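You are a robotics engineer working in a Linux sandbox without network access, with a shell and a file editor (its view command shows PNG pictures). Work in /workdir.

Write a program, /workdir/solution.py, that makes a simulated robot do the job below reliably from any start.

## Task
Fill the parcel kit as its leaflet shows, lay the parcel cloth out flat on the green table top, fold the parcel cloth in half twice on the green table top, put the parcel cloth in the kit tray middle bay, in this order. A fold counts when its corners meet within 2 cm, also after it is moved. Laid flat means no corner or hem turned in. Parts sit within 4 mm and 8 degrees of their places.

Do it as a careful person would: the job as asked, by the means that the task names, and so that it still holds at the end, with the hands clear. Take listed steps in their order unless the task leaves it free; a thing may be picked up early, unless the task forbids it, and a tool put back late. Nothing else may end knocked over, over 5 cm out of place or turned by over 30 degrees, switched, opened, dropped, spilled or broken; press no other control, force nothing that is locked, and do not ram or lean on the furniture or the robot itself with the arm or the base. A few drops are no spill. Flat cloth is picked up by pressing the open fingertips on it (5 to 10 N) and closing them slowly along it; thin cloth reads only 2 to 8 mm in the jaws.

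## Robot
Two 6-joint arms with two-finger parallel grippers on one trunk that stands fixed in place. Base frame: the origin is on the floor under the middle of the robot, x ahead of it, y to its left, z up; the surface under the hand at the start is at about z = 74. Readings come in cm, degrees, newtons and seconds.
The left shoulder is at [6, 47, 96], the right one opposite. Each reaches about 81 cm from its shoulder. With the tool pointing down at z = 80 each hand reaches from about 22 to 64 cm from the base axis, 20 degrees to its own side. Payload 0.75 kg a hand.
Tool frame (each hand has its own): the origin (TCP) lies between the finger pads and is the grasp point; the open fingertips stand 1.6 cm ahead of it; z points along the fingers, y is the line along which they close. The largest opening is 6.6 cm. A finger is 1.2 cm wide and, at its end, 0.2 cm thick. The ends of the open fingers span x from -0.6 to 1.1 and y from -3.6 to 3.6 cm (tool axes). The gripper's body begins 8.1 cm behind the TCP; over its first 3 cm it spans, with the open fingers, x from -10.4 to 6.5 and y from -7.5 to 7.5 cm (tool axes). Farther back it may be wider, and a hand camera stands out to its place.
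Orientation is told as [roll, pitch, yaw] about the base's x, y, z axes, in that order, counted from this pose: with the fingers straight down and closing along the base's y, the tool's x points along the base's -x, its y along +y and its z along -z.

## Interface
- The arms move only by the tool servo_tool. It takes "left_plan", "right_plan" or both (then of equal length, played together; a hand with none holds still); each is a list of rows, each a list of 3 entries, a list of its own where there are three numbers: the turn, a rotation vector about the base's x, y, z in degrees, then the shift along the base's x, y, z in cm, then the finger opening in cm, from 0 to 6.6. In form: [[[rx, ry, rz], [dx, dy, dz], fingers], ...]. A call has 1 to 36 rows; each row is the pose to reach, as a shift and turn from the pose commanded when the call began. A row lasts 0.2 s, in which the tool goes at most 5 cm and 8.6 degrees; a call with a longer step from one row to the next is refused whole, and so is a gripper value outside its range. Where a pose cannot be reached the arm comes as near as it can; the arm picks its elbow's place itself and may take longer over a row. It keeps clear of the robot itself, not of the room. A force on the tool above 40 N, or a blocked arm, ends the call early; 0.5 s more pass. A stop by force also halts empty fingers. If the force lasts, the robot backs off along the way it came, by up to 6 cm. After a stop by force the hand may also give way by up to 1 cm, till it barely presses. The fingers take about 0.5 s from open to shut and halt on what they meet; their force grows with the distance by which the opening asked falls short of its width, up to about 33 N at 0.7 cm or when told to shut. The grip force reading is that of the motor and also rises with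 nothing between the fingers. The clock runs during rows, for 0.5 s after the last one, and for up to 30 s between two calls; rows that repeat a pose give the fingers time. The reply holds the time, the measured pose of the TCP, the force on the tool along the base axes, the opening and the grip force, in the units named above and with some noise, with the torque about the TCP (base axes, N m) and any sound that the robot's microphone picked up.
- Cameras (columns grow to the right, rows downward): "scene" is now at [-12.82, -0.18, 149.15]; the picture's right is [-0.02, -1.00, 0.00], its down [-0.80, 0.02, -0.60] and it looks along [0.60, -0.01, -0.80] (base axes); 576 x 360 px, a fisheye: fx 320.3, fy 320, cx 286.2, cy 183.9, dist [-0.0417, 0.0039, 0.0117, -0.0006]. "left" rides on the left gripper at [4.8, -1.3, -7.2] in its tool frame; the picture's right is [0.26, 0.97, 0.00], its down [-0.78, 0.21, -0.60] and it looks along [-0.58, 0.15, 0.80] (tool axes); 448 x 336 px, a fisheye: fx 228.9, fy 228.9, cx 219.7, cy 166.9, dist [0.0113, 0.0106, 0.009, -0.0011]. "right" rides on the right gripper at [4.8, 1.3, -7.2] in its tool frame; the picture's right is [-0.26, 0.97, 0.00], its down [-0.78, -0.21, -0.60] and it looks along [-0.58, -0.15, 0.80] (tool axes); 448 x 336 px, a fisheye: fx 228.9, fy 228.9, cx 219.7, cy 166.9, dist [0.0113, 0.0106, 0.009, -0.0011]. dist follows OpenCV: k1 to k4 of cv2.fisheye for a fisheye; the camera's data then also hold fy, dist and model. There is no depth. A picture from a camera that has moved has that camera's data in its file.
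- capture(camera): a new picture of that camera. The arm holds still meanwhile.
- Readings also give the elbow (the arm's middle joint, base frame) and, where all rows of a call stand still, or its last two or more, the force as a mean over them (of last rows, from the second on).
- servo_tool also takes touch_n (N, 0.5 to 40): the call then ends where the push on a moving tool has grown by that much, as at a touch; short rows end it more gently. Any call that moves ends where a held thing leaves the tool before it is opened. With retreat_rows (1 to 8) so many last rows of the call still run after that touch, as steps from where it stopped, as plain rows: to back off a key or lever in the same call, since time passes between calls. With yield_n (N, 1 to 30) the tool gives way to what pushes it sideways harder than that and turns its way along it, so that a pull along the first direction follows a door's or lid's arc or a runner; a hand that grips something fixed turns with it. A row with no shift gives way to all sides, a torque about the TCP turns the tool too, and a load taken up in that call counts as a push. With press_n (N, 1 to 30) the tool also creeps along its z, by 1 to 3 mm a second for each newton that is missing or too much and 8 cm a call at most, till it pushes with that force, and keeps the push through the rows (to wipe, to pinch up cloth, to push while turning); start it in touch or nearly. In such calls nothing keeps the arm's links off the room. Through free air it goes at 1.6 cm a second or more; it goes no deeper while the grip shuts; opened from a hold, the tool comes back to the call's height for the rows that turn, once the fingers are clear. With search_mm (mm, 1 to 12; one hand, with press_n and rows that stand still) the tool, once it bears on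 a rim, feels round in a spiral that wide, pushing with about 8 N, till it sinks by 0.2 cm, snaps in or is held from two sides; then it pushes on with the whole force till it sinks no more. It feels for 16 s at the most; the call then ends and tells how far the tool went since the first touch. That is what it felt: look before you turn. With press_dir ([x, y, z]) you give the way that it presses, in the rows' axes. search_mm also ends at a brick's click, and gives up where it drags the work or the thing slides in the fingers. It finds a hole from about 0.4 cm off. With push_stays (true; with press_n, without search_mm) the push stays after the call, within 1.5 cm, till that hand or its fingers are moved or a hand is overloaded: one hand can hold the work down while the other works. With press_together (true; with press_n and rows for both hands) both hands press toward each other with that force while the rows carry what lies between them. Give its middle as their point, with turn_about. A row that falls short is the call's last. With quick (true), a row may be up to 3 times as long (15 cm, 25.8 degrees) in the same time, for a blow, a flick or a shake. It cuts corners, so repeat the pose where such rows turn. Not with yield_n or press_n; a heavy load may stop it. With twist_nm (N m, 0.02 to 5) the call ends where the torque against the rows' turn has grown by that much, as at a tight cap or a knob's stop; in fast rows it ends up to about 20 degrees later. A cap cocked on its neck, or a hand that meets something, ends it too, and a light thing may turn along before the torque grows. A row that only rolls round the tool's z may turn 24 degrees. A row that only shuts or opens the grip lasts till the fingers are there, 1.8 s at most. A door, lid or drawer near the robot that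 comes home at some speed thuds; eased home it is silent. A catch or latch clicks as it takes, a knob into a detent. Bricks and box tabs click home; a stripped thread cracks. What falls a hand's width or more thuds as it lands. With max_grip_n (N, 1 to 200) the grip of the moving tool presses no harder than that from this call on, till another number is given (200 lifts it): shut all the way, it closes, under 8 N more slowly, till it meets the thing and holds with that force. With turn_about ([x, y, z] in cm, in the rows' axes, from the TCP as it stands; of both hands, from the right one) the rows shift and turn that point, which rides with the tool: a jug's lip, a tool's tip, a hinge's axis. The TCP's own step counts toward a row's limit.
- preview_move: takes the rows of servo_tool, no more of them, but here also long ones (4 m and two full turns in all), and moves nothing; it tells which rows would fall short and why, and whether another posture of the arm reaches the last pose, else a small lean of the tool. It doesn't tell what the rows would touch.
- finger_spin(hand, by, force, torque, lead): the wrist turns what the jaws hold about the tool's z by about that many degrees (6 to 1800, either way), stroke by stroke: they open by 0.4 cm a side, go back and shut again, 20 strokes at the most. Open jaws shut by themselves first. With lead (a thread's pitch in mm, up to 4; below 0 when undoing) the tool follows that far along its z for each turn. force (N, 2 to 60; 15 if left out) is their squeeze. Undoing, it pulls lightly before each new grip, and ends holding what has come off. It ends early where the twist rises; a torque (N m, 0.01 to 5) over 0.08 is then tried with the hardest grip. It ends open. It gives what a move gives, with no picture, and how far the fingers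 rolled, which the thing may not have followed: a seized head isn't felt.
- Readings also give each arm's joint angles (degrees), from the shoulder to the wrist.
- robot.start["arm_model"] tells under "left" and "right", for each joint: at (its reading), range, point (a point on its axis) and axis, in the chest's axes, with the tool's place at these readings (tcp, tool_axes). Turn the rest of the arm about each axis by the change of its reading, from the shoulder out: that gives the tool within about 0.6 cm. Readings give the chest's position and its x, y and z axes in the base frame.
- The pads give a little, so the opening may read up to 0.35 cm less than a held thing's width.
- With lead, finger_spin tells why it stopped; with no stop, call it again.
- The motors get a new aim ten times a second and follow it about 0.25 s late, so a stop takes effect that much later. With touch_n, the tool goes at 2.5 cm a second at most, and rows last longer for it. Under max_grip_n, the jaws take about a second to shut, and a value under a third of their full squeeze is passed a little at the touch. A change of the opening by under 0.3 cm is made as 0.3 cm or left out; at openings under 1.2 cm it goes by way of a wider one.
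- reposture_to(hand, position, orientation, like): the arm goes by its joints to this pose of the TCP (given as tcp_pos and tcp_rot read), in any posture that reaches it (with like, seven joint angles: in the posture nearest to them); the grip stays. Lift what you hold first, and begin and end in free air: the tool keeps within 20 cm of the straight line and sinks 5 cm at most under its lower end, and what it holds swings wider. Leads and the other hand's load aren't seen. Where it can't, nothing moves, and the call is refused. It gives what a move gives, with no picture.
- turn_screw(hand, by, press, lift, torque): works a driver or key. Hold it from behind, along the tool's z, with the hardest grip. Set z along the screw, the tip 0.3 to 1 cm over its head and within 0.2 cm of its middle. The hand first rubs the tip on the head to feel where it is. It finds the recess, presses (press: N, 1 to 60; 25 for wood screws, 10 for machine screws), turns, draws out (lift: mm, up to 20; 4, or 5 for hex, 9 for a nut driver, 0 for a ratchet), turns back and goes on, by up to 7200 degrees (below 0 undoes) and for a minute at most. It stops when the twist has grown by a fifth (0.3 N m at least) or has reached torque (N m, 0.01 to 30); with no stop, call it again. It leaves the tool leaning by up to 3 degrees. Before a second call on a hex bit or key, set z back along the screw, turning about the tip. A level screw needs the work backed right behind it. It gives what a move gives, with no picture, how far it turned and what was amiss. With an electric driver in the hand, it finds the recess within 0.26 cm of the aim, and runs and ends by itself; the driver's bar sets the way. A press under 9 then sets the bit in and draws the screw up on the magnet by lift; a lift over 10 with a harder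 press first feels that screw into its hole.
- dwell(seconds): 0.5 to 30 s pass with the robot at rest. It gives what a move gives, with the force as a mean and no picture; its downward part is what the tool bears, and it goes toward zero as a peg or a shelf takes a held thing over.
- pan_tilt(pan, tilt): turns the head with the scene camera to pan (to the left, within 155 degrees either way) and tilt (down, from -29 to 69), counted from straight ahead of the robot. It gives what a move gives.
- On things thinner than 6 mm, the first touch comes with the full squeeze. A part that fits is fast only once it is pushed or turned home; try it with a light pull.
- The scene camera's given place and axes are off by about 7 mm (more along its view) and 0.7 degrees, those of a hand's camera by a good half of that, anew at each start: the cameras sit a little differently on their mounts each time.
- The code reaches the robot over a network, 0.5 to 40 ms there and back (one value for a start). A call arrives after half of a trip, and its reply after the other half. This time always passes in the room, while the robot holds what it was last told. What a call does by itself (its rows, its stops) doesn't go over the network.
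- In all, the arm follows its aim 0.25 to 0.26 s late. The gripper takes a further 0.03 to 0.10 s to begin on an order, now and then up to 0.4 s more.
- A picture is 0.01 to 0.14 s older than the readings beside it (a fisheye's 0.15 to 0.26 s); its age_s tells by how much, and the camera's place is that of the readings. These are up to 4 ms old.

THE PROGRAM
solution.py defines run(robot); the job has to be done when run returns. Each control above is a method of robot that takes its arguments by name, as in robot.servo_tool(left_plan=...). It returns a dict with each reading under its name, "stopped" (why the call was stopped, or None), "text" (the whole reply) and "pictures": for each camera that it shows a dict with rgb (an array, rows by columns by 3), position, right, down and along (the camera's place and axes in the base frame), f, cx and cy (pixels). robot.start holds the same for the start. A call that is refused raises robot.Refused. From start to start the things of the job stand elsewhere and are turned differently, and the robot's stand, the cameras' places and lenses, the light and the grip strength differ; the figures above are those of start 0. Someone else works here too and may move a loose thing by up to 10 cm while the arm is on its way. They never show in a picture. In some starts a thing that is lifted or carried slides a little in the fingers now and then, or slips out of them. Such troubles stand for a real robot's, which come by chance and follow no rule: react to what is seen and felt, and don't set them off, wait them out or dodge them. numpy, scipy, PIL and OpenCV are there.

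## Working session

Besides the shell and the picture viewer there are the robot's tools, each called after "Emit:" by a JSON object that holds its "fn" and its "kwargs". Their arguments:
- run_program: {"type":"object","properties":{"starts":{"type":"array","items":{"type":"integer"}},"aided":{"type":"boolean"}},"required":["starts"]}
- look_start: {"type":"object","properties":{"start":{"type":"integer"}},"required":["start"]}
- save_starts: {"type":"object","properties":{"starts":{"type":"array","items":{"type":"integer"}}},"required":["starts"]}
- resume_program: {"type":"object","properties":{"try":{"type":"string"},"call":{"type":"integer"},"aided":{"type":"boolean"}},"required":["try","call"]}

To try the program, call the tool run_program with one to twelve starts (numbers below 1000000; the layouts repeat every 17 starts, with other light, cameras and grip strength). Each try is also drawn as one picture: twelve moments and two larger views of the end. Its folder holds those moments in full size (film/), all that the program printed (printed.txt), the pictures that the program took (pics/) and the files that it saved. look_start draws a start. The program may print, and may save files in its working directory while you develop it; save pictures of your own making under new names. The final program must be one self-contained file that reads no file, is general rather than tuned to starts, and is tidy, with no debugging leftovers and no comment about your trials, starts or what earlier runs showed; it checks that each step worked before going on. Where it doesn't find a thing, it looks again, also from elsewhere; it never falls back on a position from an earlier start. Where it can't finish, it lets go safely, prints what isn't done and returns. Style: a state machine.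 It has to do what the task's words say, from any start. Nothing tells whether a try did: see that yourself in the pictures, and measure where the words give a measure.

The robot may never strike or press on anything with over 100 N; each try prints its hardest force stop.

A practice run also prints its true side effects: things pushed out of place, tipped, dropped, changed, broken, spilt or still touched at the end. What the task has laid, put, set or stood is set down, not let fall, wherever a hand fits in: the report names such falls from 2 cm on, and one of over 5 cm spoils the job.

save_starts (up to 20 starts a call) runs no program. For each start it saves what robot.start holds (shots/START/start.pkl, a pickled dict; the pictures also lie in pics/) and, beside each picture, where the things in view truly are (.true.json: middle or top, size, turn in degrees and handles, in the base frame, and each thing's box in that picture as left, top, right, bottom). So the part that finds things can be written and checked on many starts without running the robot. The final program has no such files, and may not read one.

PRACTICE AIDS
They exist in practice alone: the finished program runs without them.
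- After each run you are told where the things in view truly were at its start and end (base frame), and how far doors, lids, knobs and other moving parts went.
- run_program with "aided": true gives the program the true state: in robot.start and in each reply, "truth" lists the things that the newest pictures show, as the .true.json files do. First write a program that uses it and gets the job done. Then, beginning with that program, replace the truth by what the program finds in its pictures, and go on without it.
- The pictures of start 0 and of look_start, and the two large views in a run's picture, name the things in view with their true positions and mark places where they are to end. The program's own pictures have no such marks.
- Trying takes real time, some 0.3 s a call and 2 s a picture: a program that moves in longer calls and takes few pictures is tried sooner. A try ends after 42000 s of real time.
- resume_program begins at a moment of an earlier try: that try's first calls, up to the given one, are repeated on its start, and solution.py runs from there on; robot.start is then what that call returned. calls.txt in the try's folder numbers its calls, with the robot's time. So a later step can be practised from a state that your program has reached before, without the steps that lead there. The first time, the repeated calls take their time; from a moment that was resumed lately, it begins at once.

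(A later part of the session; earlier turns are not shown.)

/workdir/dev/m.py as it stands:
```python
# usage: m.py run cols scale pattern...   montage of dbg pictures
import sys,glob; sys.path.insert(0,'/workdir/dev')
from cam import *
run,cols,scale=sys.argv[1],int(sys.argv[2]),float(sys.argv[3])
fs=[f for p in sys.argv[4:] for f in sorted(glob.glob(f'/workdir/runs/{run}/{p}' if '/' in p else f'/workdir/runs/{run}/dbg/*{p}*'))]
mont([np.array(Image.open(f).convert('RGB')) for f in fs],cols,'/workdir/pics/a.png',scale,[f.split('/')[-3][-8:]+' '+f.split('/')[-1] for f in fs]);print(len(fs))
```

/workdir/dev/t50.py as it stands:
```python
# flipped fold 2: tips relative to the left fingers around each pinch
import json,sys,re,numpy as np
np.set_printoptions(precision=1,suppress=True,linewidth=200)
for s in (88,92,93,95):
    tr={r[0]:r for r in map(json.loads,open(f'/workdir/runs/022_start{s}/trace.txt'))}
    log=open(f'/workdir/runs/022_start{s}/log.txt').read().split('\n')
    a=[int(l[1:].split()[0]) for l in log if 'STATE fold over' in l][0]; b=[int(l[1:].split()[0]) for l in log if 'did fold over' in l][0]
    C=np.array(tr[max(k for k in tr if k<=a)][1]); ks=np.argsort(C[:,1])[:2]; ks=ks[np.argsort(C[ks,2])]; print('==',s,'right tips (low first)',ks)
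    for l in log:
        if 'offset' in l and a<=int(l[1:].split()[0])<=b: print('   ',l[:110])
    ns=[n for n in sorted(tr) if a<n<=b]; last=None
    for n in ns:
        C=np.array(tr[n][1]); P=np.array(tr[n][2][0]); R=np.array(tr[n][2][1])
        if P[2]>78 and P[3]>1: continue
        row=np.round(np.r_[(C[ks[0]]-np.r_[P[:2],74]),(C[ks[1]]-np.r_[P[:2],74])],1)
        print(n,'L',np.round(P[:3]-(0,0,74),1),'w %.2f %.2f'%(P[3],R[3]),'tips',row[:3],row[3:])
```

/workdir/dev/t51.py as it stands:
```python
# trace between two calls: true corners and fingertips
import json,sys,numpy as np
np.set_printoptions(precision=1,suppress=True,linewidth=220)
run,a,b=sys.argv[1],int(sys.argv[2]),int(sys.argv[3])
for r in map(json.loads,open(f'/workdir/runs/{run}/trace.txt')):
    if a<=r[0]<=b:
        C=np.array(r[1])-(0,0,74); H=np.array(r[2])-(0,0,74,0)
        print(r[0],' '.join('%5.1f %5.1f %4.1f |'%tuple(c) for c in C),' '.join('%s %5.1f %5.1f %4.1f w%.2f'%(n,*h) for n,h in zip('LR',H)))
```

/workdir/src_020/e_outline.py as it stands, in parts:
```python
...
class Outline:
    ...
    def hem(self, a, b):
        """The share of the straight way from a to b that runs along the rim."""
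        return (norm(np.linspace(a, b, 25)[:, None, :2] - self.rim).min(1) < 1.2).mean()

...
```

View /workdir/pics/a.png

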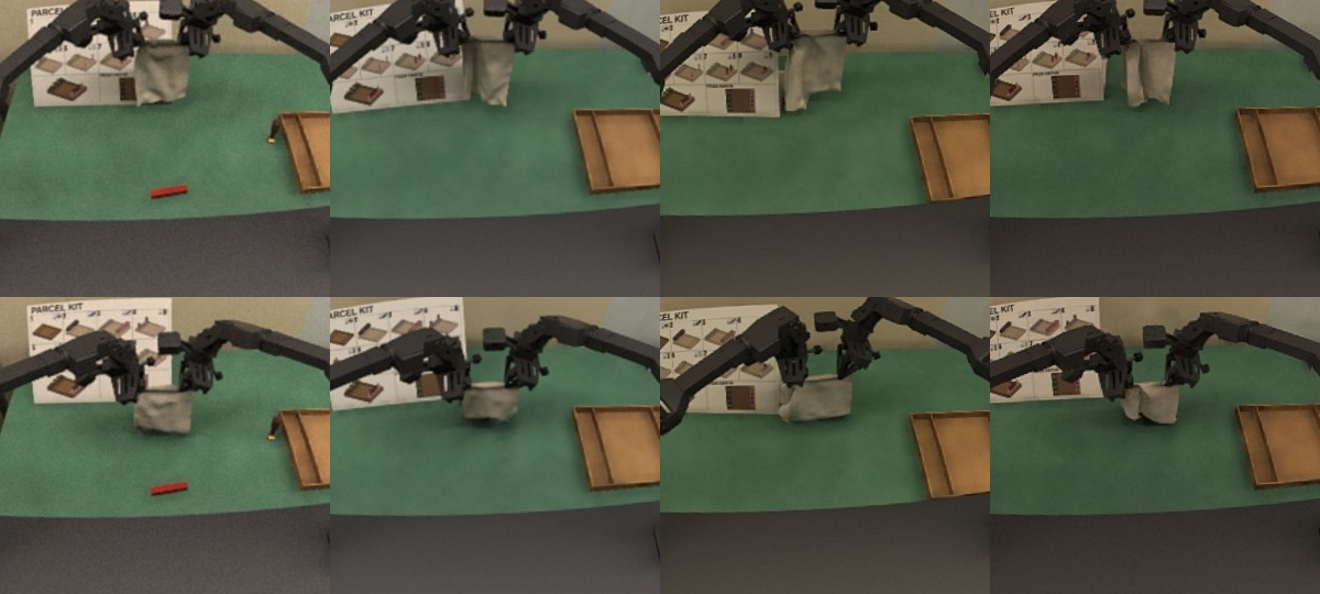

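```bash
cd /workdir; for s in 75 76 77 78 80 81 82 83 84 85 86; do echo == $s; grep -E "STATE fold over|lifted|XP (before|taken|aim|folded|wiped)|did fold over" runs/021_start$s/log.txt | awk '/STATE fold over/{f=1} f{print} /did fold over/{f=0}' | grep -v -E "STATE|did" | cut -c1-235 | head -7; done 2>/dev/null | head -70
```

```text
== 75
[632 1327] XP before spread 41.5 (3d 41.5) rel ((0.60 20.70 0.80) (-0.40 20.60 0.20) (-0.80 -20.80 0.20) (0.50 -20.50 1.70)) mean [28.26 14.03]
[638 1339] lifted 0 ((left 4.60 0.38) (right 4.60 0.26))
[639 1339] XP taken spread 36.8 (3d 36.8) rel ((-0.00 18.10 0.80) (-0.40 18.50 0.20) (-0.10 -18.30 1.30) (0.60 -18.20 2.20)) mean [28.12 15.45] tool ((l 2 (1.90 -0.20 -0.40)) (l 3 (0.90 -0.00 -1.00))) (0.38 0.26)
[641 1345] XP aim spread 5.6 (3d 8.2) rel ((-1.10 2.20 0.80) (-1.50 2.50 0.20) (0.80 -2.50 5.50) (1.70 -2.20 6.20)) mean [26.76  4.49] corner [25.41  7.18] tool ((l 0 (4.80 5.60 1.90)) (l 2 (1.90 -0.20 -0.50)) (l 3 (0.80 -0.00 -1.00)))
[645 1353] XP folded spread 1.9 (3d 2.3) rel ((0.50 0.40 0.30) (-0.00 0.50 0.20) (-0.60 -1.20 1.70) (0.20 0.20 1.50)) mean [25.26  6.63]
== 76
[413 760] XP before spread 42.4 (3d 42.4) rel ((-1.10 22.30 0.80) (1.70 16.90 0.10) (0.30 -20.10 0.90) (-0.90 -19.10 0.50)) mean [30.55 11.78]
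[418 770] lifted 0 ((left 4.60 0.23) (right 4.60 0.29))
[428 789] lifted 1 ((left 5.10 0.25))
[429 789] XP taken spread 36.8 (3d 36.9) rel ((-2.10 19.60 0.90) (1.00 14.50 0.10) (0.60 -17.10 3.80) (0.50 -17.00 4.80)) mean [30.92 13.18] tool ((l 2 (-0.70 -0.00 -1.60)) (l 3 (-1.10 0.10 -2.60))) (0.25 0.27)
[431 796] XP aim spread 5.9 (3d 9.4) rel ((-3.20 3.00 0.80) (1.10 -1.10 0.10) (1.10 -1.10 7.40) (1.10 -0.70 8.30)) mean [29.53  3.32] corner [26.79  7.37] tool ((l 0 (5.40 5.10 2.20)) (l 1 (2.20 0.90 4.90)) (l 2 (-0.70 -0.10 -1.70)) (l
[435 802] XP folded spread 6.3 (3d 6.3) rel ((-1.80 1.00 0.10) (2.50 -3.60 0.10) (0.60 1.30 0.60) (-1.40 1.20 0.70)) mean [28.01  6.19]
== 77
== 78
[456 928] XP before spread 41.7 (3d 41.7) rel ((1.80 20.70 0.80) (-0.80 20.30 0.10) (-0.90 -20.90 0.20) (-0.10 -20.20 0.30)) mean [28.7  13.92]
[461 939] lifted 0 ((left 4.60 1.10) (right 4.60 0.38))
[462 939] XP taken spread 41.1 (3d 41.1) rel ((1.40 19.90 0.80) (-1.20 19.40 0.10) (0.10 -21.20 0.10) (-0.40 -18.10 3.70)) mean [29.27 14.5 ] tool ((l 2 (1.90 -3.50 1.60)) (l 3 (0.70 -0.30 -1.80))) (1.10 0.38)
[464 945] XP aim spread 16.5 (3d 16.5) rel ((-1.20 5.20 0.80) (-3.70 4.10 0.10) (7.50 -8.00 1.50) (-2.60 -1.20 6.90)) mean [30.77  3.27] corner [27.42  8.92] tool ((l 0 (1.70 6.60 3.60)) (l 1 (4.30 5.60 3.40)) (l 3 (0.70 -0.40 -1.80)))
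[468 952] XP folded spread 16.2 (3d 16.2) rel ((-1.10 3.30 0.60) (-3.60 2.10 0.10) (7.50 -9.00 1.00) (-2.90 3.50 1.10)) mean [30.62  5.22]
== 80
[533 1074] XP before spread 42.3 (3d 42.3) rel ((-1.30 -21.10 0.10) (-0.10 -20.20 0.30) (1.40 21.10 0.30) (-0.00 20.20 1.50)) mean [29.69 14.14]
[538 1085] lifted 0 ((left 4.60 0.86) (right 4.60 0.24))
[539 1085] XP taken spread 39.4 (3d 39.4) rel ((-0.50 -19.70 1.10) (0.10 -18.80 1.90) (0.90 19.70 0.30) (-0.50 18.80 1.50)) mean [29.95 15.14] tool ((l 0 (1.70 -1.40 -0.10)) (l 1 (0.80 -0.50 -0.50))) (0.86 0.24)
[541 1091] XP aim spread 8.1 (3d 9.1) rel ((0.50 -4.00 4.50) (0.70 -3.20 5.70) (0.10 4.10 0.30) (-1.20 3.10 1.50)) mean [28.29  4.75] corner [27.73  9.26] tool ((l 0 (1.40 -1.10 0.60)) (l 1 (0.70 -0.40 -0.50)) (l 3 (4.20 6.20 1.90))) (
[545 1099] XP folded spread 3.9 (3d 4.3) rel ((0.80 -2.50 2.30) (0.70 1.20 2.10) (-0.30 1.20 0.40) (-1.30 0.10 1.50)) mean [27.62  7.76] tool ((l 0 (4.00 -1.40 6.30)) (l 1 (4.10 2.30 6.00))) (2.46 2.43)
== 81
== 82
[457 913] XP before spread 41.3 (3d 41.3) rel ((1.60 20.00 0.50) (-0.50 20.20 0.10) (-1.30 -21.10 0.60) (0.20 -19.10 0.30)) mean [28.92 14.84]
[462 923] lifted 0 ((left 4.60 0.30) (right 4.60 0.27))
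[463 923] XP taken spread 36.7 (3d 36.9) rel ((1.20 18.20 0.50) (-0.90 18.40 0.10) (-1.00 -18.30 2.10) (0.80 -18.30 3.10)) mean [29.34 16.2 ] tool ((l 2 (1.80 0.20 -0.70)) (l 3 (-0.30 0.30 -0.80))) (0.30 0.27)
[465 929] XP aim spread 5.2 (3d 8.0) rel ((0.90 2.50 0.50) (-1.30 2.20 0.10) (-0.70 -2.40 5.50) (1.10 -2.30 6.20)) mean [28.17  4.84] corner [26.85  7.54] tool ((l 0 (2.10 5.60 3.80)) (l 1 (4.20 5.40 3.40)) (l 2 (1.70 0.30 -0.90)) (l 3
[469 936] XP folded spread 2.5 (3d 2.5) rel ((1.20 0.90 0.30) (-1.20 0.30 0.10) (-0.50 -0.80 0.80) (0.60 -0.40 1.50)) mean [27.99  6.39]
== 83
== 84
[501 1026] XP before spread 41.7 (3d 41.7) rel ((1.40 19.90 0.20) (-1.00 20.60 0.10) (1.90 -21.00 0.80) (-2.30 -19.40 0.10)) mean [29.79 13.18]
[506 1037] lifted 0 ((left 4.60 0.21) (right 4.60 0.29))
[516 1055] lifted 1 ((left 5.10 0.21))
[526 1074] lifted 2 ((left 5.60 0.21))
[527 1074] XP taken spread 39.3 (3d 39.6) rel ((0.80 18.00 0.20) (-1.70 18.70 0.10) (2.80 -20.30 5.30) (-2.00 -16.30 1.30)) mean [30.42 14.78] tool ((l 2 (-4.70 -3.80 -2.50)) (l 3 (1.10 0.20 -0.20))) (0.21 0.29)
[529 1081] XP aim spread 16.6 (3d 16.7) rel ((-1.90 3.00 0.20) (-4.40 3.30 0.10) (9.80 -5.30 1.80) (-3.50 -0.90 5.10)) mean [30.84  3.18] corner [26.6   7.85] tool ((l 0 (0.70 5.30 3.70)) (l 1 (3.10 5.50 2.90)) (l 3 (1.00 0.10 -0.20)) 
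[533 1088] XP folded spread 13.8 (3d 13.8) rel ((-1.70 1.30 0.30) (-3.70 1.80 0.10) (7.70 -6.00 0.60) (-2.40 3.00 3.00)) mean [30.01  5.98] tool ((l 3 (1.30 2.70 5.90))) (2.42 2.39)
== 85
== 86
[455 919] XP before spread 42.1 (3d 42.1) rel ((1.10 -21.00 0.20) (-2.00 -20.20 0.10) (-1.00 21.10 0.10) (1.80 20.00 0.10)) mean [30.58 13.83]
[460 929] lifted 0 ((left 4.60 0.22) (right 4.60 0.22))
[470 949] lifted 1 ((left 5.10 0.22) (right 5.10 0.22))
[480 968] lifted 2 ((left 5.60 0.24) (right 5.60 0.22))
[481 968] XP taken spread 41.8 (3d 41.8) rel ((2.10 -21.90 1.10) (-2.00 -16.80 1.50) (-1.40 19.80 0.10) (1.40 18.90 0.10)) mean [30.95 14.76] tool ((l 0 (-2.00 -5.20 1.70)) (l 1 (1.60 -0.10 -0.20))) (0.24 0.22)
[483 975] XP aim spread 18.3 (3d 18.3) rel ((8.40 -8.80 0.70) (-3.30 -1.40 5.20) (-3.30 5.30 0.10) (-1.80 4.80 0.10)) mean [30.86  3.21] corner [27.74  8.75] tool ((l 1 (1.60 -0.10 -0.20))) (0.24 0.22)
[487 981] XP folded spread 17.8 (3d 17.8) rel ((8.40 -7.90 0.90) (-2.70 -1.90 0.60) (-3.50 5.30 0.30) (-2.20 4.50 0.10)) mean [30.97  4.73]
```

```bash
cd /workdir; python3 dev/t50.py 2>/dev/null | awk '/== 92/{f=1} /== 93/{f=0} f'; for s in 87 88 89 90 92 93 94 95 96 97; do echo -n "$s: "; grep -E "STATE fold |lifted|stroked|did fold " runs/022_start$s/log.txt | awk '/STATE fold C/{f=1} f{print} /did fold min/{f=0}' | grep -E "lifted" | cut -d' ' -f3- | tr '\n' ' '; echo; done; python3 dev/m.py 022_start92 2 1.5 0173_v-left 0180_taken 0182_v-left 0186_folded
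```

```text
== 92 right tips (low first) [2 3]
    [174 427] offset [29.19 -6.36] [0.04 0.  ] 46 0.64
    [174 427] offset [44.51 -6.61] [0.27 0.46] 45 0.19
    [182 444] offset [29.53  8.78] [ 0.96 -2.38] 42 0.90
175 L [31.6 -4.7  1.5] w 4.61 4.56 tips [-2.  -1.5  0.1] [-2.7 -0.6  0.3]
176 L [31.6 -4.8  0.9] w 4.61 4.56 tips [-1.9 -1.4  0.1] [-2.6 -0.5  0.3]
177 L [31.6 -4.7  0.4] w 4.58 4.56 tips [-2.  -1.4  0.1] [-2.7 -0.5  0.3]
178 L [31.6 -2.6  0.5] w 0.89 0.24 tips [-1.4 -0.2  0.1] [-2.3 -0.4  1.9]
179 L [31.6 -2.6  2.3] w 0.86 0.24 tips [-1.1 -0.2  1.7] [-2.3 -0.3  3.7]
181 L [31.   2.   5.3] w 0.84 0.24 tips [ 8.5 -9.2  4.1] [-1.9  0.2  7.1]
183 L [29.   3.9  1.5] w 0.84 0.24 tips [ 9.8 -8.8  4.4] [-1.9  0.2  3.4]
184 L [29.   4.9  1.3] w 2.38 2.42 tips [ 9.9 -9.9  4.3] [-0.2  2.   3.9]
188 L [29.   1.7  4.1] w 0.96 2.42 tips [ 9.9 -6.6  4.2] [-1.7  6.3  0.7]
189 L [29.   1.6  0.8] w 0.96 2.42 tips [ 9.8 -6.5  4.2] [-1.7  6.4  0.7]
190 L [28.9  1.7  0.3] w 0.84 2.42 tips [ 9.9 -6.6  4.2] [-1.5  6.4  0.8]
191 L [28.8  4.3  0.4] w 6.58 2.42 tips [10.  -9.2  4.1] [-1.7  3.6  0.3]
87: lifted 0 ((left 5.50 0.87) (right 5.50 0.22)) 
88: lifted 0 ((left 5.50 0.25) (right 5.50 0.27)) 
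89: lifted 0 ((left 4.60 0.23) (right 4.60 0.23)) 
90: lifted 0 ((left 5.50 2.93) (right 5.50 0.95)) 
92: lifted 0 ((left 4.60 0.24) (right 4.60 0.22)) 
93: lifted 0 ((left 4.60 0.20) (right 4.60 0.23)) 
94: lifted 0 ((left 4.60 0.20) (right 4.60 0.22)) 
95: lifted 0 ((left 4.60 0.24) (right 4.60 0.19)) 
96: lifted 0 ((left 5.50 0.68) (right 5.50 1.08)) 
97: lifted 0 ((left 5.50 0.20) (right 5.50 0.24)) 
4
```

View /workdir/pics/a.png

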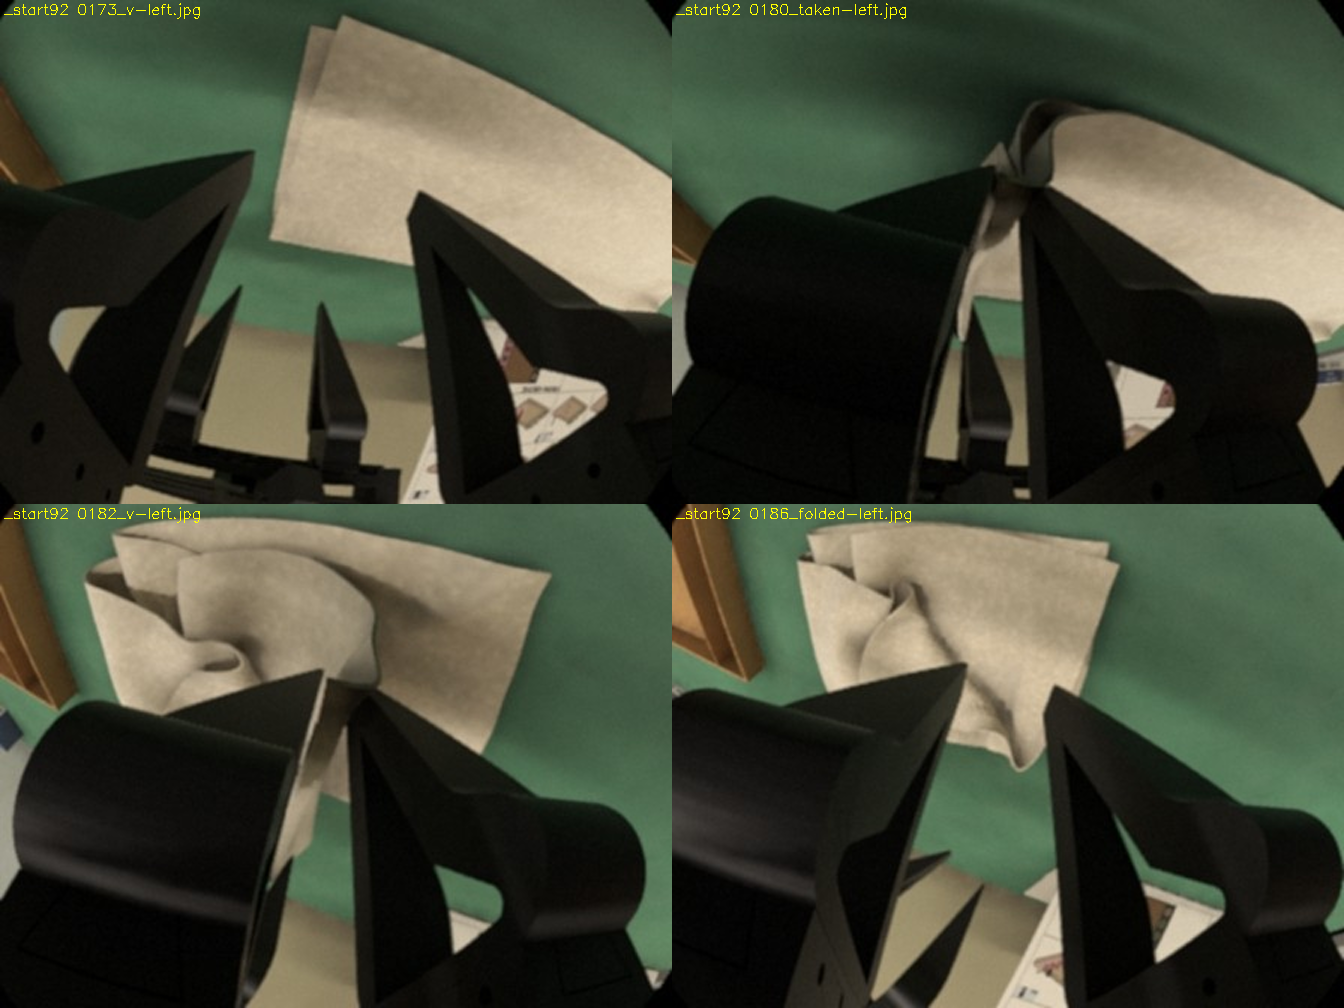

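```bash
cd /workdir
for s in 88 89 92 93 94 95 96 97; do n=$(ls runs/022_start$s/dbg/*hanging* | head -1 | sed 's/.*\/0*\([0-9]*\)_.*/\1/'); echo "== $s"; python3 dev/t51.py 022_start$s $((n-5)) $((n+4)) | awk 'NR==1||NR==4||NR==5||NR==6'; done; python3 dev/m.py 022_start89 3 1 0218_v-left 0219_v-right 0223_v-right 0240_v-right 0252_s-landed 0256_check
```

```text
== 88
250  21.7  28.6  0.1 |  50.4  28.0  0.7 |  51.4 -10.8  0.5 |  22.0 -11.3  0.1 | L  36.3  25.4  0.3 w5.49 R  36.8  -9.0  0.1 w5.45
253  20.1  35.2  6.0 |  20.9  34.1  5.7 |  20.8  -7.1  7.0 |  21.0  -5.6  3.8 | L  20.5  30.9 17.1 w0.25 R  20.6  -3.9 16.9 w0.27
256  27.6  34.8  0.1 |  30.5  33.7  0.1 |  29.4  -7.2  1.0 |  24.7  -6.0  0.1 | L  30.9  30.7 10.8 w0.25 R  31.0  -3.8 10.7 w0.27
258  30.7  35.2  0.1 |  31.5  34.0  0.1 |  33.1  -7.2  0.1 |  28.7  -6.1  0.2 | L  42.0  30.6  1.0 w0.25 R  41.8  -3.7  0.8 w0.27
== 89
183  23.4  31.7  0.2 |  52.3  31.0  0.1 |  51.4  -9.8  0.8 |  23.5  -9.2  0.1 | L  38.0  28.5  0.1 w4.52 R  37.6  -7.0  0.0 w4.60
186  21.5  26.0  4.6 |  21.8  25.9  4.3 |  21.6 -15.5  4.4 |  20.1 -15.4  4.3 | L  20.6  22.8 17.6 w0.23 R  20.6 -12.8 17.6 w0.23
189  26.4  25.8  0.1 |  26.8  26.1  0.3 |  25.6 -15.4  0.1 |  24.6 -15.1  0.1 | L  30.8  23.0 10.8 w0.23 R  30.7 -12.9 10.8 w0.23
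191  28.9  26.1  0.7 |  30.0  26.1  0.4 |  29.3 -15.1  0.1 |  28.7 -14.9  0.4 | L  42.2  23.0  0.7 w0.23 R  42.2 -12.9  0.7 w0.23
== 92
155  23.9  30.4  0.5 |  52.6  28.1  0.1 |  50.1 -13.4  0.1 |  20.9 -10.0  0.1 | L  38.6  25.8  0.2 w4.58 R  36.3  -9.3 -0.0 w4.58
158  20.4  35.6  6.1 |  21.4  34.7  4.8 |  19.5  -6.7  4.0 |  18.8  -5.7  4.0 | L  20.5  31.3 17.6 w0.22 R  20.5  -4.2 17.6 w0.22
161  24.5  35.0  0.8 |  27.1  33.8  0.1 |  25.7  -6.9  0.1 |  24.9  -5.9  0.1 | L  30.7  31.3 10.8 w0.22 R  30.9  -4.3 11.0 w0.22
163  31.0  35.6  0.6 |  31.6  34.9  0.1 |  29.6  -6.7  0.1 |  28.9  -5.8  0.3 | L  42.2  31.3  0.7 w0.22 R  42.3  -4.3  0.9 w0.22
== 93
269  49.2 -12.2  0.8 |  25.1 -10.4  0.1 |  25.6  30.9  0.4 |  51.9  29.0  0.1 | L  38.5  27.1  0.2 w0.59 R  37.7  -7.9  0.1 w0.72
272  22.2  -8.3  7.9 |  21.9  -6.6  6.0 |  21.0  34.1  5.1 |  21.5  33.0  4.8 | L  21.0  30.8 18.2 w0.20 R  20.9  -3.4 18.7 w0.23
275  32.2  -8.3  1.3 |  31.0  -6.4  0.1 |  26.1  33.7  0.1 |  27.6  33.1  0.1 | L  31.3  30.9 11.5 w0.20 R  31.3  -3.5 12.0 w0.23
277  33.4  -8.6  0.3 |  29.9  -7.0  0.1 |  29.7  34.5  0.3 |  30.1  33.0  0.1 | L  42.6  30.9  1.3 w0.20 R  42.6  -3.5  1.8 w0.23
== 94
174  23.0  31.9  1.4 |  50.0  31.0  0.1 |  52.9  -8.7  0.1 |  23.5  -9.4  0.1 | L  37.0  29.2  0.2 w4.54 R  38.2  -6.6  0.2 w4.61
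177  18.7  25.8  4.7 |  20.2  25.1  5.2 |  20.3 -15.5  4.1 |  20.2 -15.2  4.1 | L  20.5  23.1 17.5 w0.20 R  20.5 -12.9 17.6 w0.22
180  25.2  25.4  0.5 |  27.6  25.2  1.1 |  25.3 -15.3  0.1 |  24.9 -15.4  0.1 | L  31.0  23.1 11.0 w0.20 R  30.6 -13.2 10.7 w0.22
182  29.5  25.8  2.3 |  31.0  25.4  1.1 |  29.2 -15.4  0.4 |  28.8 -15.3  0.6 | L  42.5  23.0  0.9 w0.22 R  42.1 -13.1  0.7 w0.22
== 95
180  25.1  32.2  0.1 |  48.7  28.6  0.1 |  47.5 -11.2  0.5 |  21.9  -9.5  0.1 | L  35.2  28.0  0.2 w0.86 R  33.5  -7.8  0.1 w0.77
183  20.5  35.1  9.5 |  19.2  33.1  5.0 |  21.4  -6.5  4.0 |  20.8  -6.2  7.0 | L  20.9  31.2 18.0 w0.24 R  21.0  -4.0 18.5 w0.19
186  29.3  35.2  2.9 |  26.2  33.4  1.0 |  25.5  -6.6  0.1 |  28.1  -6.4  0.7 | L  31.2  31.3 11.4 w0.24 R  31.2  -4.1 11.8 w0.19
188  33.1  35.0  0.4 |  29.7  33.4  1.0 |  28.9  -6.8  0.2 |  31.5  -6.5  0.5 | L  42.6  31.2  1.2 w0.24 R  42.6  -4.0  1.6 w0.19
== 96
166  18.8  28.6  0.6 |  47.1  26.1  0.1 |  44.4 -15.4  0.1 |  16.5 -11.3  1.3 | L  32.9  24.1  0.1 w5.48 R  30.1 -11.3  0.0 w5.52
169  18.7  26.9  7.0 |  19.2  25.1  4.6 |  21.0 -16.0  5.3 |  20.4 -14.5  3.7 | L  20.6  22.8 16.9 w0.72 R  20.5 -12.8 17.0 w1.08
172  26.1  26.8  1.0 |  26.3  25.6  0.3 |  27.8 -16.2  0.1 |  24.2 -14.6  0.1 | L  30.8  23.1 10.5 w0.72 R  30.9 -12.9 10.8 w1.08
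174  29.9  27.0  0.4 |  29.7  25.6  0.2 |  30.4 -15.9  0.1 |  28.2 -14.7  0.1 | L  41.9  22.9  0.6 w0.72 R  41.7 -12.9  0.9 w1.08
== 97
275  27.4  32.8  0.5 |  52.1  27.5  0.5 |  52.5 -11.0  0.5 |  23.3  -8.1  0.1 | L  41.4  28.2  0.3 w5.51 R  37.8  -7.5  0.2 w5.51
278  19.0  26.2  5.3 |  19.8  23.9  6.9 |  20.6 -15.7  5.7 |  19.1 -14.8  5.8 | L  20.5  23.0 17.1 w0.20 R  20.7 -12.9 17.4 w0.24
281  25.0  26.0  1.3 |  27.1  24.4  2.0 |  27.5 -15.7  0.1 |  26.3 -15.2  0.1 | L  30.8  23.0 10.5 w0.20 R  30.7 -13.2 10.4 w0.24
283  30.7  25.7  2.6 |  32.5  24.1  1.2 |  30.3 -15.7  0.1 |  29.9 -15.1  0.3 | L  41.7  22.9  0.8 w0.20 R  41.7 -13.1  0.6 w0.24
6
```

View /workdir/pics/a.png

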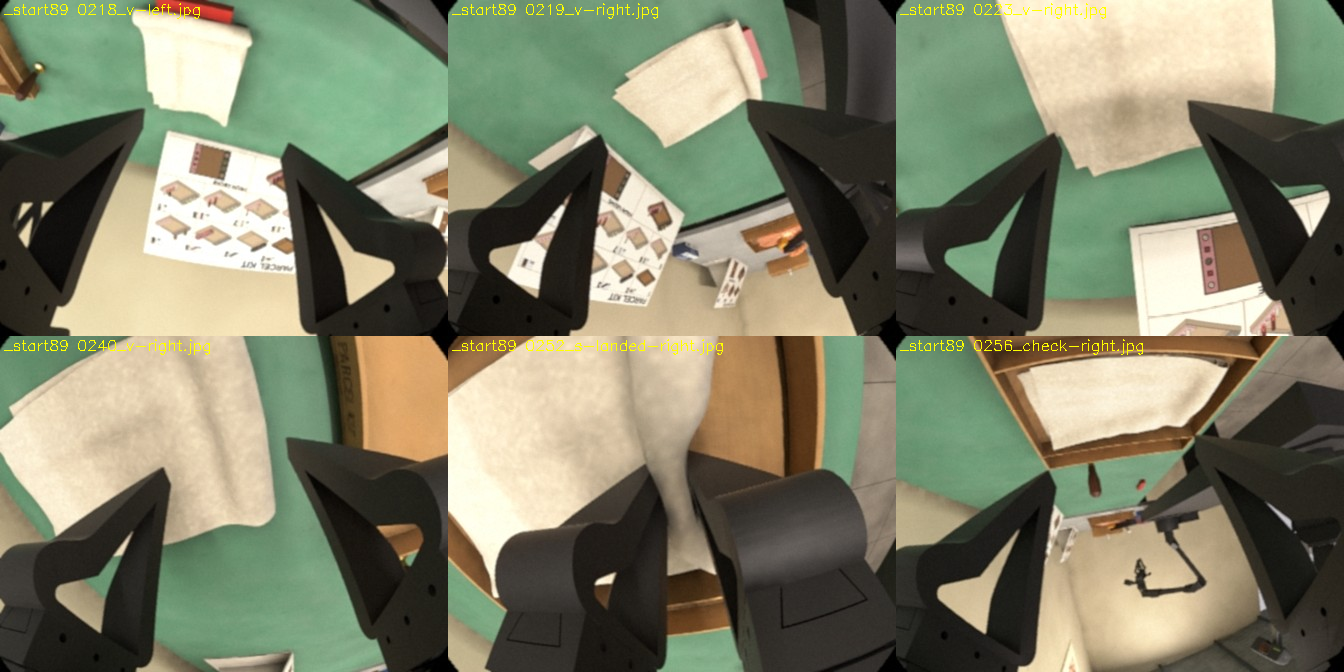

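```bash
cd /workdir; for s in 75 82 80; do echo == $s; grep -E "XP " runs/021_start$s/log.txt | awk '/XP folded/{f=1} f' | sed 's/mean.*tool.*) (\([0-9. ]*\))$/ w \1/; s/mean.*//' | cut -c1-170 | head -9; done; echo; python3 dev/t51.py 022_start89 243 254; grep -E "STATE (fold|smooth|inspect)" runs/022_start92/log.txt | cut -c1-80; cat dev/resume.txt; sed -n 1,200p src/d_rig.py
```

```text
== 75
[645 1353] XP folded spread 1.9 (3d 2.3) rel ((0.50 0.40 0.30) (-0.00 0.50 0.20) (-0.60 -1.20 1.70) (0.20 0.20 1.50)) 
[655 1373] XP packet spread 1.6 (3d 2.1) rel ((0.30 -0.50 0.30) (-0.20 -0.40 0.10) (-0.00 1.00 1.60) (-0.20 -0.10 0.30)) 
[655 1373] XP VARIANT across
[658 1381] XP s-before spread 1.6 (3d 2.1) rel ((0.30 -0.50 0.30) (-0.20 -0.40 0.10) (-0.00 1.00 1.60) (-0.20 -0.10 0.30)) 
[666 1398] XP s-lifted spread 2.1 (3d 2.6) rel ((0.40 -0.60 10.00) (0.80 0.20 9.40) (-1.00 0.90 11.20) (-0.20 -0.50 10.90))  w 6.60 0.68
[668 1405] XP s-hanging spread 1.7 (3d 3.3) rel ((-0.60 -0.00 35.70) (0.50 -0.80 34.50) (0.80 0.80 37.40) (-0.70 0.10 36.80))  w 6.60 0.65
[670 1412] XP s-landed spread 2.2 (3d 3.6) rel ((-0.70 0.00 3.80) (0.20 -1.10 2.20) (1.00 0.90 5.10) (-0.50 0.20 4.90))  w 6.60 0.65
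[673 1416] XP s-opened spread 3.2 (3d 4.0) rel ((-0.50 -0.50 2.90) (-1.10 -0.80 1.30) (1.50 1.00 3.60) (0.10 0.30 3.10)) 
[678 1428] XP s-patted spread 3.7 (3d 3.7) rel ((-0.40 -0.60 1.00) (-1.50 -0.70 0.60) (1.90 0.70 0.50) (0.10 0.60 0.50)) 
== 82
[469 936] XP folded spread 2.5 (3d 2.5) rel ((1.20 0.90 0.30) (-1.20 0.30 0.10) (-0.50 -0.80 0.80) (0.60 -0.40 1.50)) 
[480 962] XP packet spread 2.6 (3d 2.6) rel ((1.40 0.70 0.30) (-1.10 -0.00 0.10) (-0.40 -0.80 0.60) (0.10 0.10 1.80)) 
[480 962] XP VARIANT vee
[483 966] XP s-before spread 2.6 (3d 2.6) rel ((1.40 0.70 0.30) (-1.10 -0.00 0.10) (-0.40 -0.80 0.60) (0.10 0.10 1.80)) 
[490 979] XP s-lifted spread 2.7 (3d 3.2) rel ((1.30 1.00 7.50) (-0.60 -0.70 5.70) (-0.20 -1.20 7.90) (-0.50 0.90 7.40))  w 6.60 0.63
[492 983] XP s-hanging spread 2.8 (3d 3.3) rel ((1.40 0.80 30.10) (-0.40 -0.50 27.70) (-0.60 -1.20 30.00) (-0.50 1.00 29.70))  w 6.60 0.61
[494 989] XP s-landed spread 2.8 (3d 3.1) rel ((1.60 0.70 1.30) (-1.10 -0.20 0.10) (-0.30 -1.30 1.20) (-0.30 0.90 1.10))  w 6.60 0.61
[497 993] XP s-opened spread 2.8 (3d 2.8) rel ((1.20 1.20 0.10) (0.30 -1.50 0.10) (-0.70 -0.60 0.30) (-0.70 0.90 0.90)) 
[502 1006] XP s-patted spread 3.3 (3d 3.5) rel ((0.80 1.40 0.10) (1.20 -1.80 0.10) (-1.30 -0.50 0.10) (-0.60 1.00 1.10)) 
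== 80
[545 1099] XP folded spread 3.9 (3d 4.3) rel ((0.80 -2.50 2.30) (0.70 1.20 2.10) (-0.30 1.20 0.40) (-1.30 0.10 1.50))  w 2.46 2.43
[557 1129] XP packet spread 3.4 (3d 3.6) rel ((1.30 0.90 2.50) (0.40 0.20 1.40) (-0.40 -0.00 0.20) (-1.40 -1.10 1.50)) 
[557 1129] XP VARIANT abut
[560 1133] XP s-before spread 3.4 (3d 3.6) rel ((1.30 0.90 2.50) (0.40 0.20 1.40) (-0.40 -0.00 0.20) (-1.40 -1.10 1.50)) 
[579 1166] XP s-lifted spread 10.5 (3d 14.7) rel ((3.90 0.10 11.80) (2.10 -0.70 9.80) (-0.00 -2.90 6.50) (-6.00 3.60 1.50))  w 6.59 0.43
[590 1186] XP packet spread 3.6 (3d 5.0) rel ((1.30 0.30 4.10) (1.50 0.70 1.40) (-1.10 -1.70 0.30) (-1.80 0.70 2.30)) 
[590 1186] XP VARIANT across
[600 1201] XP packet spread 3.6 (3d 5.0) rel ((1.30 0.30 4.10) (1.50 0.70 1.40) (-1.10 -1.70 0.30) (-1.80 0.70 2.30)) 
[600 1201] XP VARIANT vee

243  75.5 -59.9  0.1 |  77.3 -58.0  0.1 |  79.9 -57.9  0.1 |  78.5 -58.8  0.5 | L  23.4  57.9 30.3 w6.61 R  59.9 -51.5  0.0 w5.47
244  75.8 -59.9  0.1 |  77.6 -58.0  0.1 |  80.3 -57.8  0.1 |  78.8 -58.8  0.4 | L  23.4  57.9 30.3 w6.61 R  62.5 -51.7  0.1 w0.84
245  75.8 -59.9  0.1 |  77.6 -58.0  0.1 |  80.2 -57.9  0.1 |  78.7 -58.8  0.4 | L  23.4  57.9 30.3 w6.61 R  62.4 -51.7  1.7 w0.76
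247  62.9 -60.6  0.1 |  64.7 -58.8  0.1 |  67.3 -58.7  0.1 |  65.8 -59.6  0.5 | L  23.4  57.9 30.3 w6.61 R  52.4 -52.9  7.5 w0.76
249  51.4 -60.9  0.5 |  52.0 -59.2  3.4 |  53.5 -59.6  4.0 |  51.6 -60.5  4.0 | L  23.4  57.9 30.3 w6.61 R  39.4 -52.9  5.5 w0.76
251  47.3 -60.6  0.5 |  49.1 -58.9  0.5 |  50.8 -59.2  0.6 |  49.3 -60.1  1.0 | L  23.4  57.9 30.3 w6.61 R  33.0 -52.9  1.6 w0.76
253  47.3 -60.6  0.5 |  49.1 -58.9  0.5 |  50.8 -59.2  0.6 |  49.3 -60.1  1.0 | L  23.4  57.9 30.3 w6.61 R  31.9 -53.0  2.0 w3.00
254  47.3 -60.6  0.5 |  49.1 -58.9  0.5 |  50.8 -59.2  0.6 |  49.3 -60.1  1.0 | L  23.4  57.9 30.3 w6.61 R  31.9 -53.1 11.6 w3.00
[85 255] STATE inspect CHECKPOINT 85 24.58 -92.17 254.90
[104 289] STATE inspect CHECKPOINT 104 29.34 -12.44 288.90
[135 355] STATE inspect CHECKPOINT 135 25.02 -10.45 354.80
[139 360] STATE smooth CHECKPOINT 139 38.30 -19.46 359.70
[145 376] STATE inspect CHECKPOINT 145 26.67 -8.27 376.00
[149 379] STATE fold CHECKPOINT 149 49.47 -18.17 379.10
[165 414] STATE inspect CHECKPOINT 165 44.68 -3.99 413.90
[169 417] STATE fold over CHECKPOINT 169 27.61 -4.21 417.20
[192 466] STATE inspect CHECKPOINT 192 29.27 -3.89 465.50
[210 504] STATE inspect CHECKPOINT 210 23.35 -39.31 504.10
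017_start71
# ---------------------------------------------------------------- the robot in its room

class Thing:
    """Something on the table or in a hand; T is None while its place is not known."""

    def __init__(self, shape, T=None):
        self.shape, self.T, self.placed = shape, T, False
        self.handled = 0

    def distance(self, points):
        return self.shape.distance(apply(inv(self.T), points))

    @property
    def middle(self):
        return apply(self.T, self.shape.length / 2 * Z) if isinstance(self.shape, Part) else pos(self.T)

    @property
    def top(self):
        return TABLE + (27 if self.shape is LEAFLET else 10)

    @property
    def standing(self):
        return self.T[2, 2] > 0.9


class Rig:
    """Moves the arms clear of what is known to stand about, and takes pictures."""

    def __init__(self, robot):
        self.robot = robot
        self.arms = self.left, self.right = [Arm(name, robot.start) for name in ("left", "right")]
        self.things = []
        self.calibration = self.reference = None

    def other(self, arm):
        return self.left if arm is self.right else self.right

    def call(self, name, **arguments):
        try:
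            reply = getattr(self.robot, name)(**arguments)
        except self.robot.Refused as refusal:
            raise Retry(f"{name} was refused: {refusal}")
        dbg.STATE['n'] += 1; dbg.STATE['t'] = reply.get('time', dbg.STATE['t']); dbg.STATE['truth'] = reply.get('truth') or dbg.STATE.get('truth')  # DBG
        if reply.get('stopped'): log('stopped', reply['stopped'][:110])  # DBG
        if "left_tcp_pos" in reply:
            for arm in self.arms:
                arm.read(reply)
                if reply.get("stopped"):
                    arm.resync()
        dbg.trace(self, name)  # DBG
        return reply

    # ------------------------------------------------------------ moving

    def follow(self, paths, free=True, openings=None, cloth=None, **options):
        """Plays joint paths together, the fingers going evenly to any openings; free: nothing is to be touched.

        With cloth ("held" or "pressed") the move goes on after a finger has lost touch with it.
        """
        count = max(len(path) for path in paths.values()) + 1
        grips = {arm: np.full(count, arm.grip) for arm in paths}
        for arm, opening in (openings or {}).items():
            arm.grip = opening
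            grips[arm] = np.interp(np.arange(count), (-1, count - 2), (arm.width, opening)).clip(0, OPEN)
        paths = {arm: np.vstack([path] + [path[-1]] * (count - len(path))) for arm, path in paths.items()}
        plans = {arm: arm.commands(path) for arm, path in paths.items()}
        starts, done, shortfalls = {arm: arm.joints for arm in paths}, 0, 0
        while done < count:
            rows = {arm: self.rows(arm, poses[done:done + 36], grips[arm][done:]) for arm, poses in plans.items()}
            length = min(len(r) for r in rows.values())
            reply = self.call("servo_tool", **{arm.name + "_plan": r[:length] for arm, r in rows.items()}, **options)
            slip = cloth and re.search(r"row (\d+).*left the tool", reply["stopped"] or "")
            if slip:
                for arm in paths if cloth == "pressed" else ():
                    arm.command = arm.fk(arm.q)
                done += max(1, min(int(slip[1]), length - 1))
                continue
            if reply["stopped"]:
                return reply["stopped"]
            for arm, r in rows.items():
                spin, shift, _ = r[length - 1]
                arm.command = pose(pos(arm.command) + shift, rot(spin) @ arm.command[:3, :3])
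            if any(norm(pos(arm.command) - pos(arm.fk(arm.q))) > 5 for arm in paths):
                for arm in paths:
                    arm.resync()
                shortfalls += 1
                log('short', done, length, count, [arm.tcp for arm in paths])  # DBG
                if not cloth or shortfalls > 8:
                    return "the arm fell short"
                gaps = sum(norm(pos(poses[done:done + length]) - pos(arm.command)) for arm, poses in plans.items())
                length = min(gaps.argmin() + 2, count - done - 1)
            done += length
        for arm, path in paths.items():
            if free:
                arm.learn(path[-1] - (path[-4] if count > 3 else starts[arm]))
        return None

    @staticmethod
    def rows(arm, poses, grips):
        """Servo rows to as many of these poses as one call can take."""
        rows, last = [], np.zeros(6)
        for T, grip in zip(poses, grips):
            row = np.r_[rotvec(T[:3, :3] @ arm.command[:3, :3].T), pos(T) - pos(arm.command)]
            excess = max(norm(row[:3] - last[:3]) / 8.4, norm(row[3:] - last[3:]) / 4.9)
            if excess > 1 and rows:
                break
            last = row / max(excess, 1)
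            rows.append([last[:3].tolist(), last[3:].tolist(), float(grip)])
        return rows

    def must(self, paths, **options):
        stopped = self.follow(paths, **options)
        if stopped:
            raise Retry(f"a move was stopped: {stopped}")

    def slide(self, arm, *poses, step=3.0, **options):
        """Moves the tool straight through these poses."""
        self.must({arm: self.way(arm, poses, step)}, **options)

    @staticmethod
    def way(arm, poses, step):
        path = np.vstack([arm.line(A, B, step) for A, B in zip([arm.tcp, *poses], poses)])
        if np.abs(np.diff(np.vstack([arm.joints, path]), axis=0)).max() > 40:
            raise Retry(f"the {arm.name} arm cannot go that way")
        return path

    def glide(self, stops, step=2.0, force=0, **options):
        """Moves the tools in step with each other, each straight through its list of poses, pressing down with any force."""
        stops = {arm: [arm.tcp, *poses] for arm, poses in stops.items()}
        legs = {arm: [(A, pos(B) - pos(A), rotvec(B[:3, :3] @ A[:3, :3].T)) for A, B in zip(poses, poses[1:])]
                for arm, poses in stops.items()}
        rows = np.max([[max(norm(shift) / step, norm(spin) / 6, 1e-3) for _, shift, spin in own]
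                       for own in legs.values()], 0)
        ends = np.r_[0, np.cumsum(rows)]
        moments = np.interp(eased(ends[-1]) * ends[-1], ends, np.arange(len(ends)))
        paths = {}
        for arm, own in legs.items():
            index = np.minimum(moments.astype(int), len(own) - 1)
            poses = [pose(pos(own[k][0]) + s * own[k][1], rot(s * own[k][2]) @ own[k][0][:3, :3])
                     for k, s in zip(index, moments - index)]
            paths[arm] = arm.ik(np.array(poses))[0]
            if np.abs(np.diff(np.vstack([arm.joints, paths[arm]]), axis=0)).max() > 40:
                raise Retry(f"the {arm.name} arm cannot go that way")
            if force:
                paths[arm] = np.array([arm.pressing(q, force) for q in paths[arm]])
        self.must(paths, **options)

    def settle(self, arm, T, point=(0, 0, 0), within=0.06):
        """Corrects the last bit, until this point of the tool is over its place at T."""
        for _ in range(4):
            miss = apply(arm.tcp, point) - apply(T, point)
            log('settle', miss) if VERBOSE else 0  # DBG
            if norm(miss * (1, 1, 0.3)) < within:
                return
            self.must({arm: arm.ik(T)[0][None]})

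    def fingers(self, openings, force=200, step=OPEN):
        """Opens or shuts the fingers by so many cm a row; tells whether nothing stopped them."""
        for attempt in range(3):
            count = int(np.ceil(max(abs(opening - arm.width) for arm, opening in openings.items()) / step))
            plans = {}
            for arm, opening in openings.items():
                arm.grip = float(np.clip(opening, 0, OPEN))
                widths = np.r_[np.linspace(min(arm.width, OPEN), arm.grip, count + 1)[1:], arm.grip].clip(0)
                plans[arm.name + "_plan"] = [[[0, 0, 0], [0, 0, 0], width] for width in widths.tolist()]
            if not self.call("servo_tool", max_grip_n=force, **plans)["stopped"]:
                return attempt == 0
        raise Retry("the fingers keep being stopped")

    # ------------------------------------------------------------ keeping clear

    def clearance(self, arm, poses, opening=None, ignore=(), alone=False, loaded=False):
        """For each tool pose, the arm's least distance from the things, the stand and the other arm."""
        centres, radii = arm.balls(poses, max(arm.width, arm.grip) if opening is None else opening)
        allowance = 2.0 * (radii == 0)
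        if loaded and arm.load:
            skin = arm.load.shape.skin
            centres = np.concatenate([centres, apply(poses @ arm.held, skin)], -2)
            radii, allowance = (np.r_[values, np.zeros(len(skin))] for values in (radii, allowance))
        above = (centres[..., 2] - radii - TABLE + allowance).min(-1)
        gaps = box_distance(centres - np.mean(STAND, 0), (STAND[1] - STAND[0]) / 2)
        carried = [a.load for a in self.arms]
        for thing in self.things:
            if thing.T is not None and thing not in ignore and thing not in carried:
                near = centres[..., 2] - radii < thing.top + 4
                gaps[near] = np.minimum(gaps[near], thing.distance(centres[near]))
        least = np.minimum((gaps - radii).min(-1), above)
        other = self.other(arm)
        if not alone and norm(pos(other.tcp) - pos(other.park)) > 8:
            least = np.minimum(least, apart((centres, radii), other.balls(other.tcp, other.width)))
        return least

    def effort(self, arm, poses, starts, opening, ignore):
        """What it costs to bring the tool from starts to poses; infinite where it cannot."""
        (q, margin), (q_start, margin_start) = arm.ik(poses), arm.ik(starts)
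        margin = np.minimum(margin, margin_start)
        able = (margin > 1) & (np.abs(q - q_start).max(-1) < 60)
        gaps = np.full(len(poses), np.inf)
        for share in (0,) if starts is poses else (0, 0.25, 1):
            if able.any():
```

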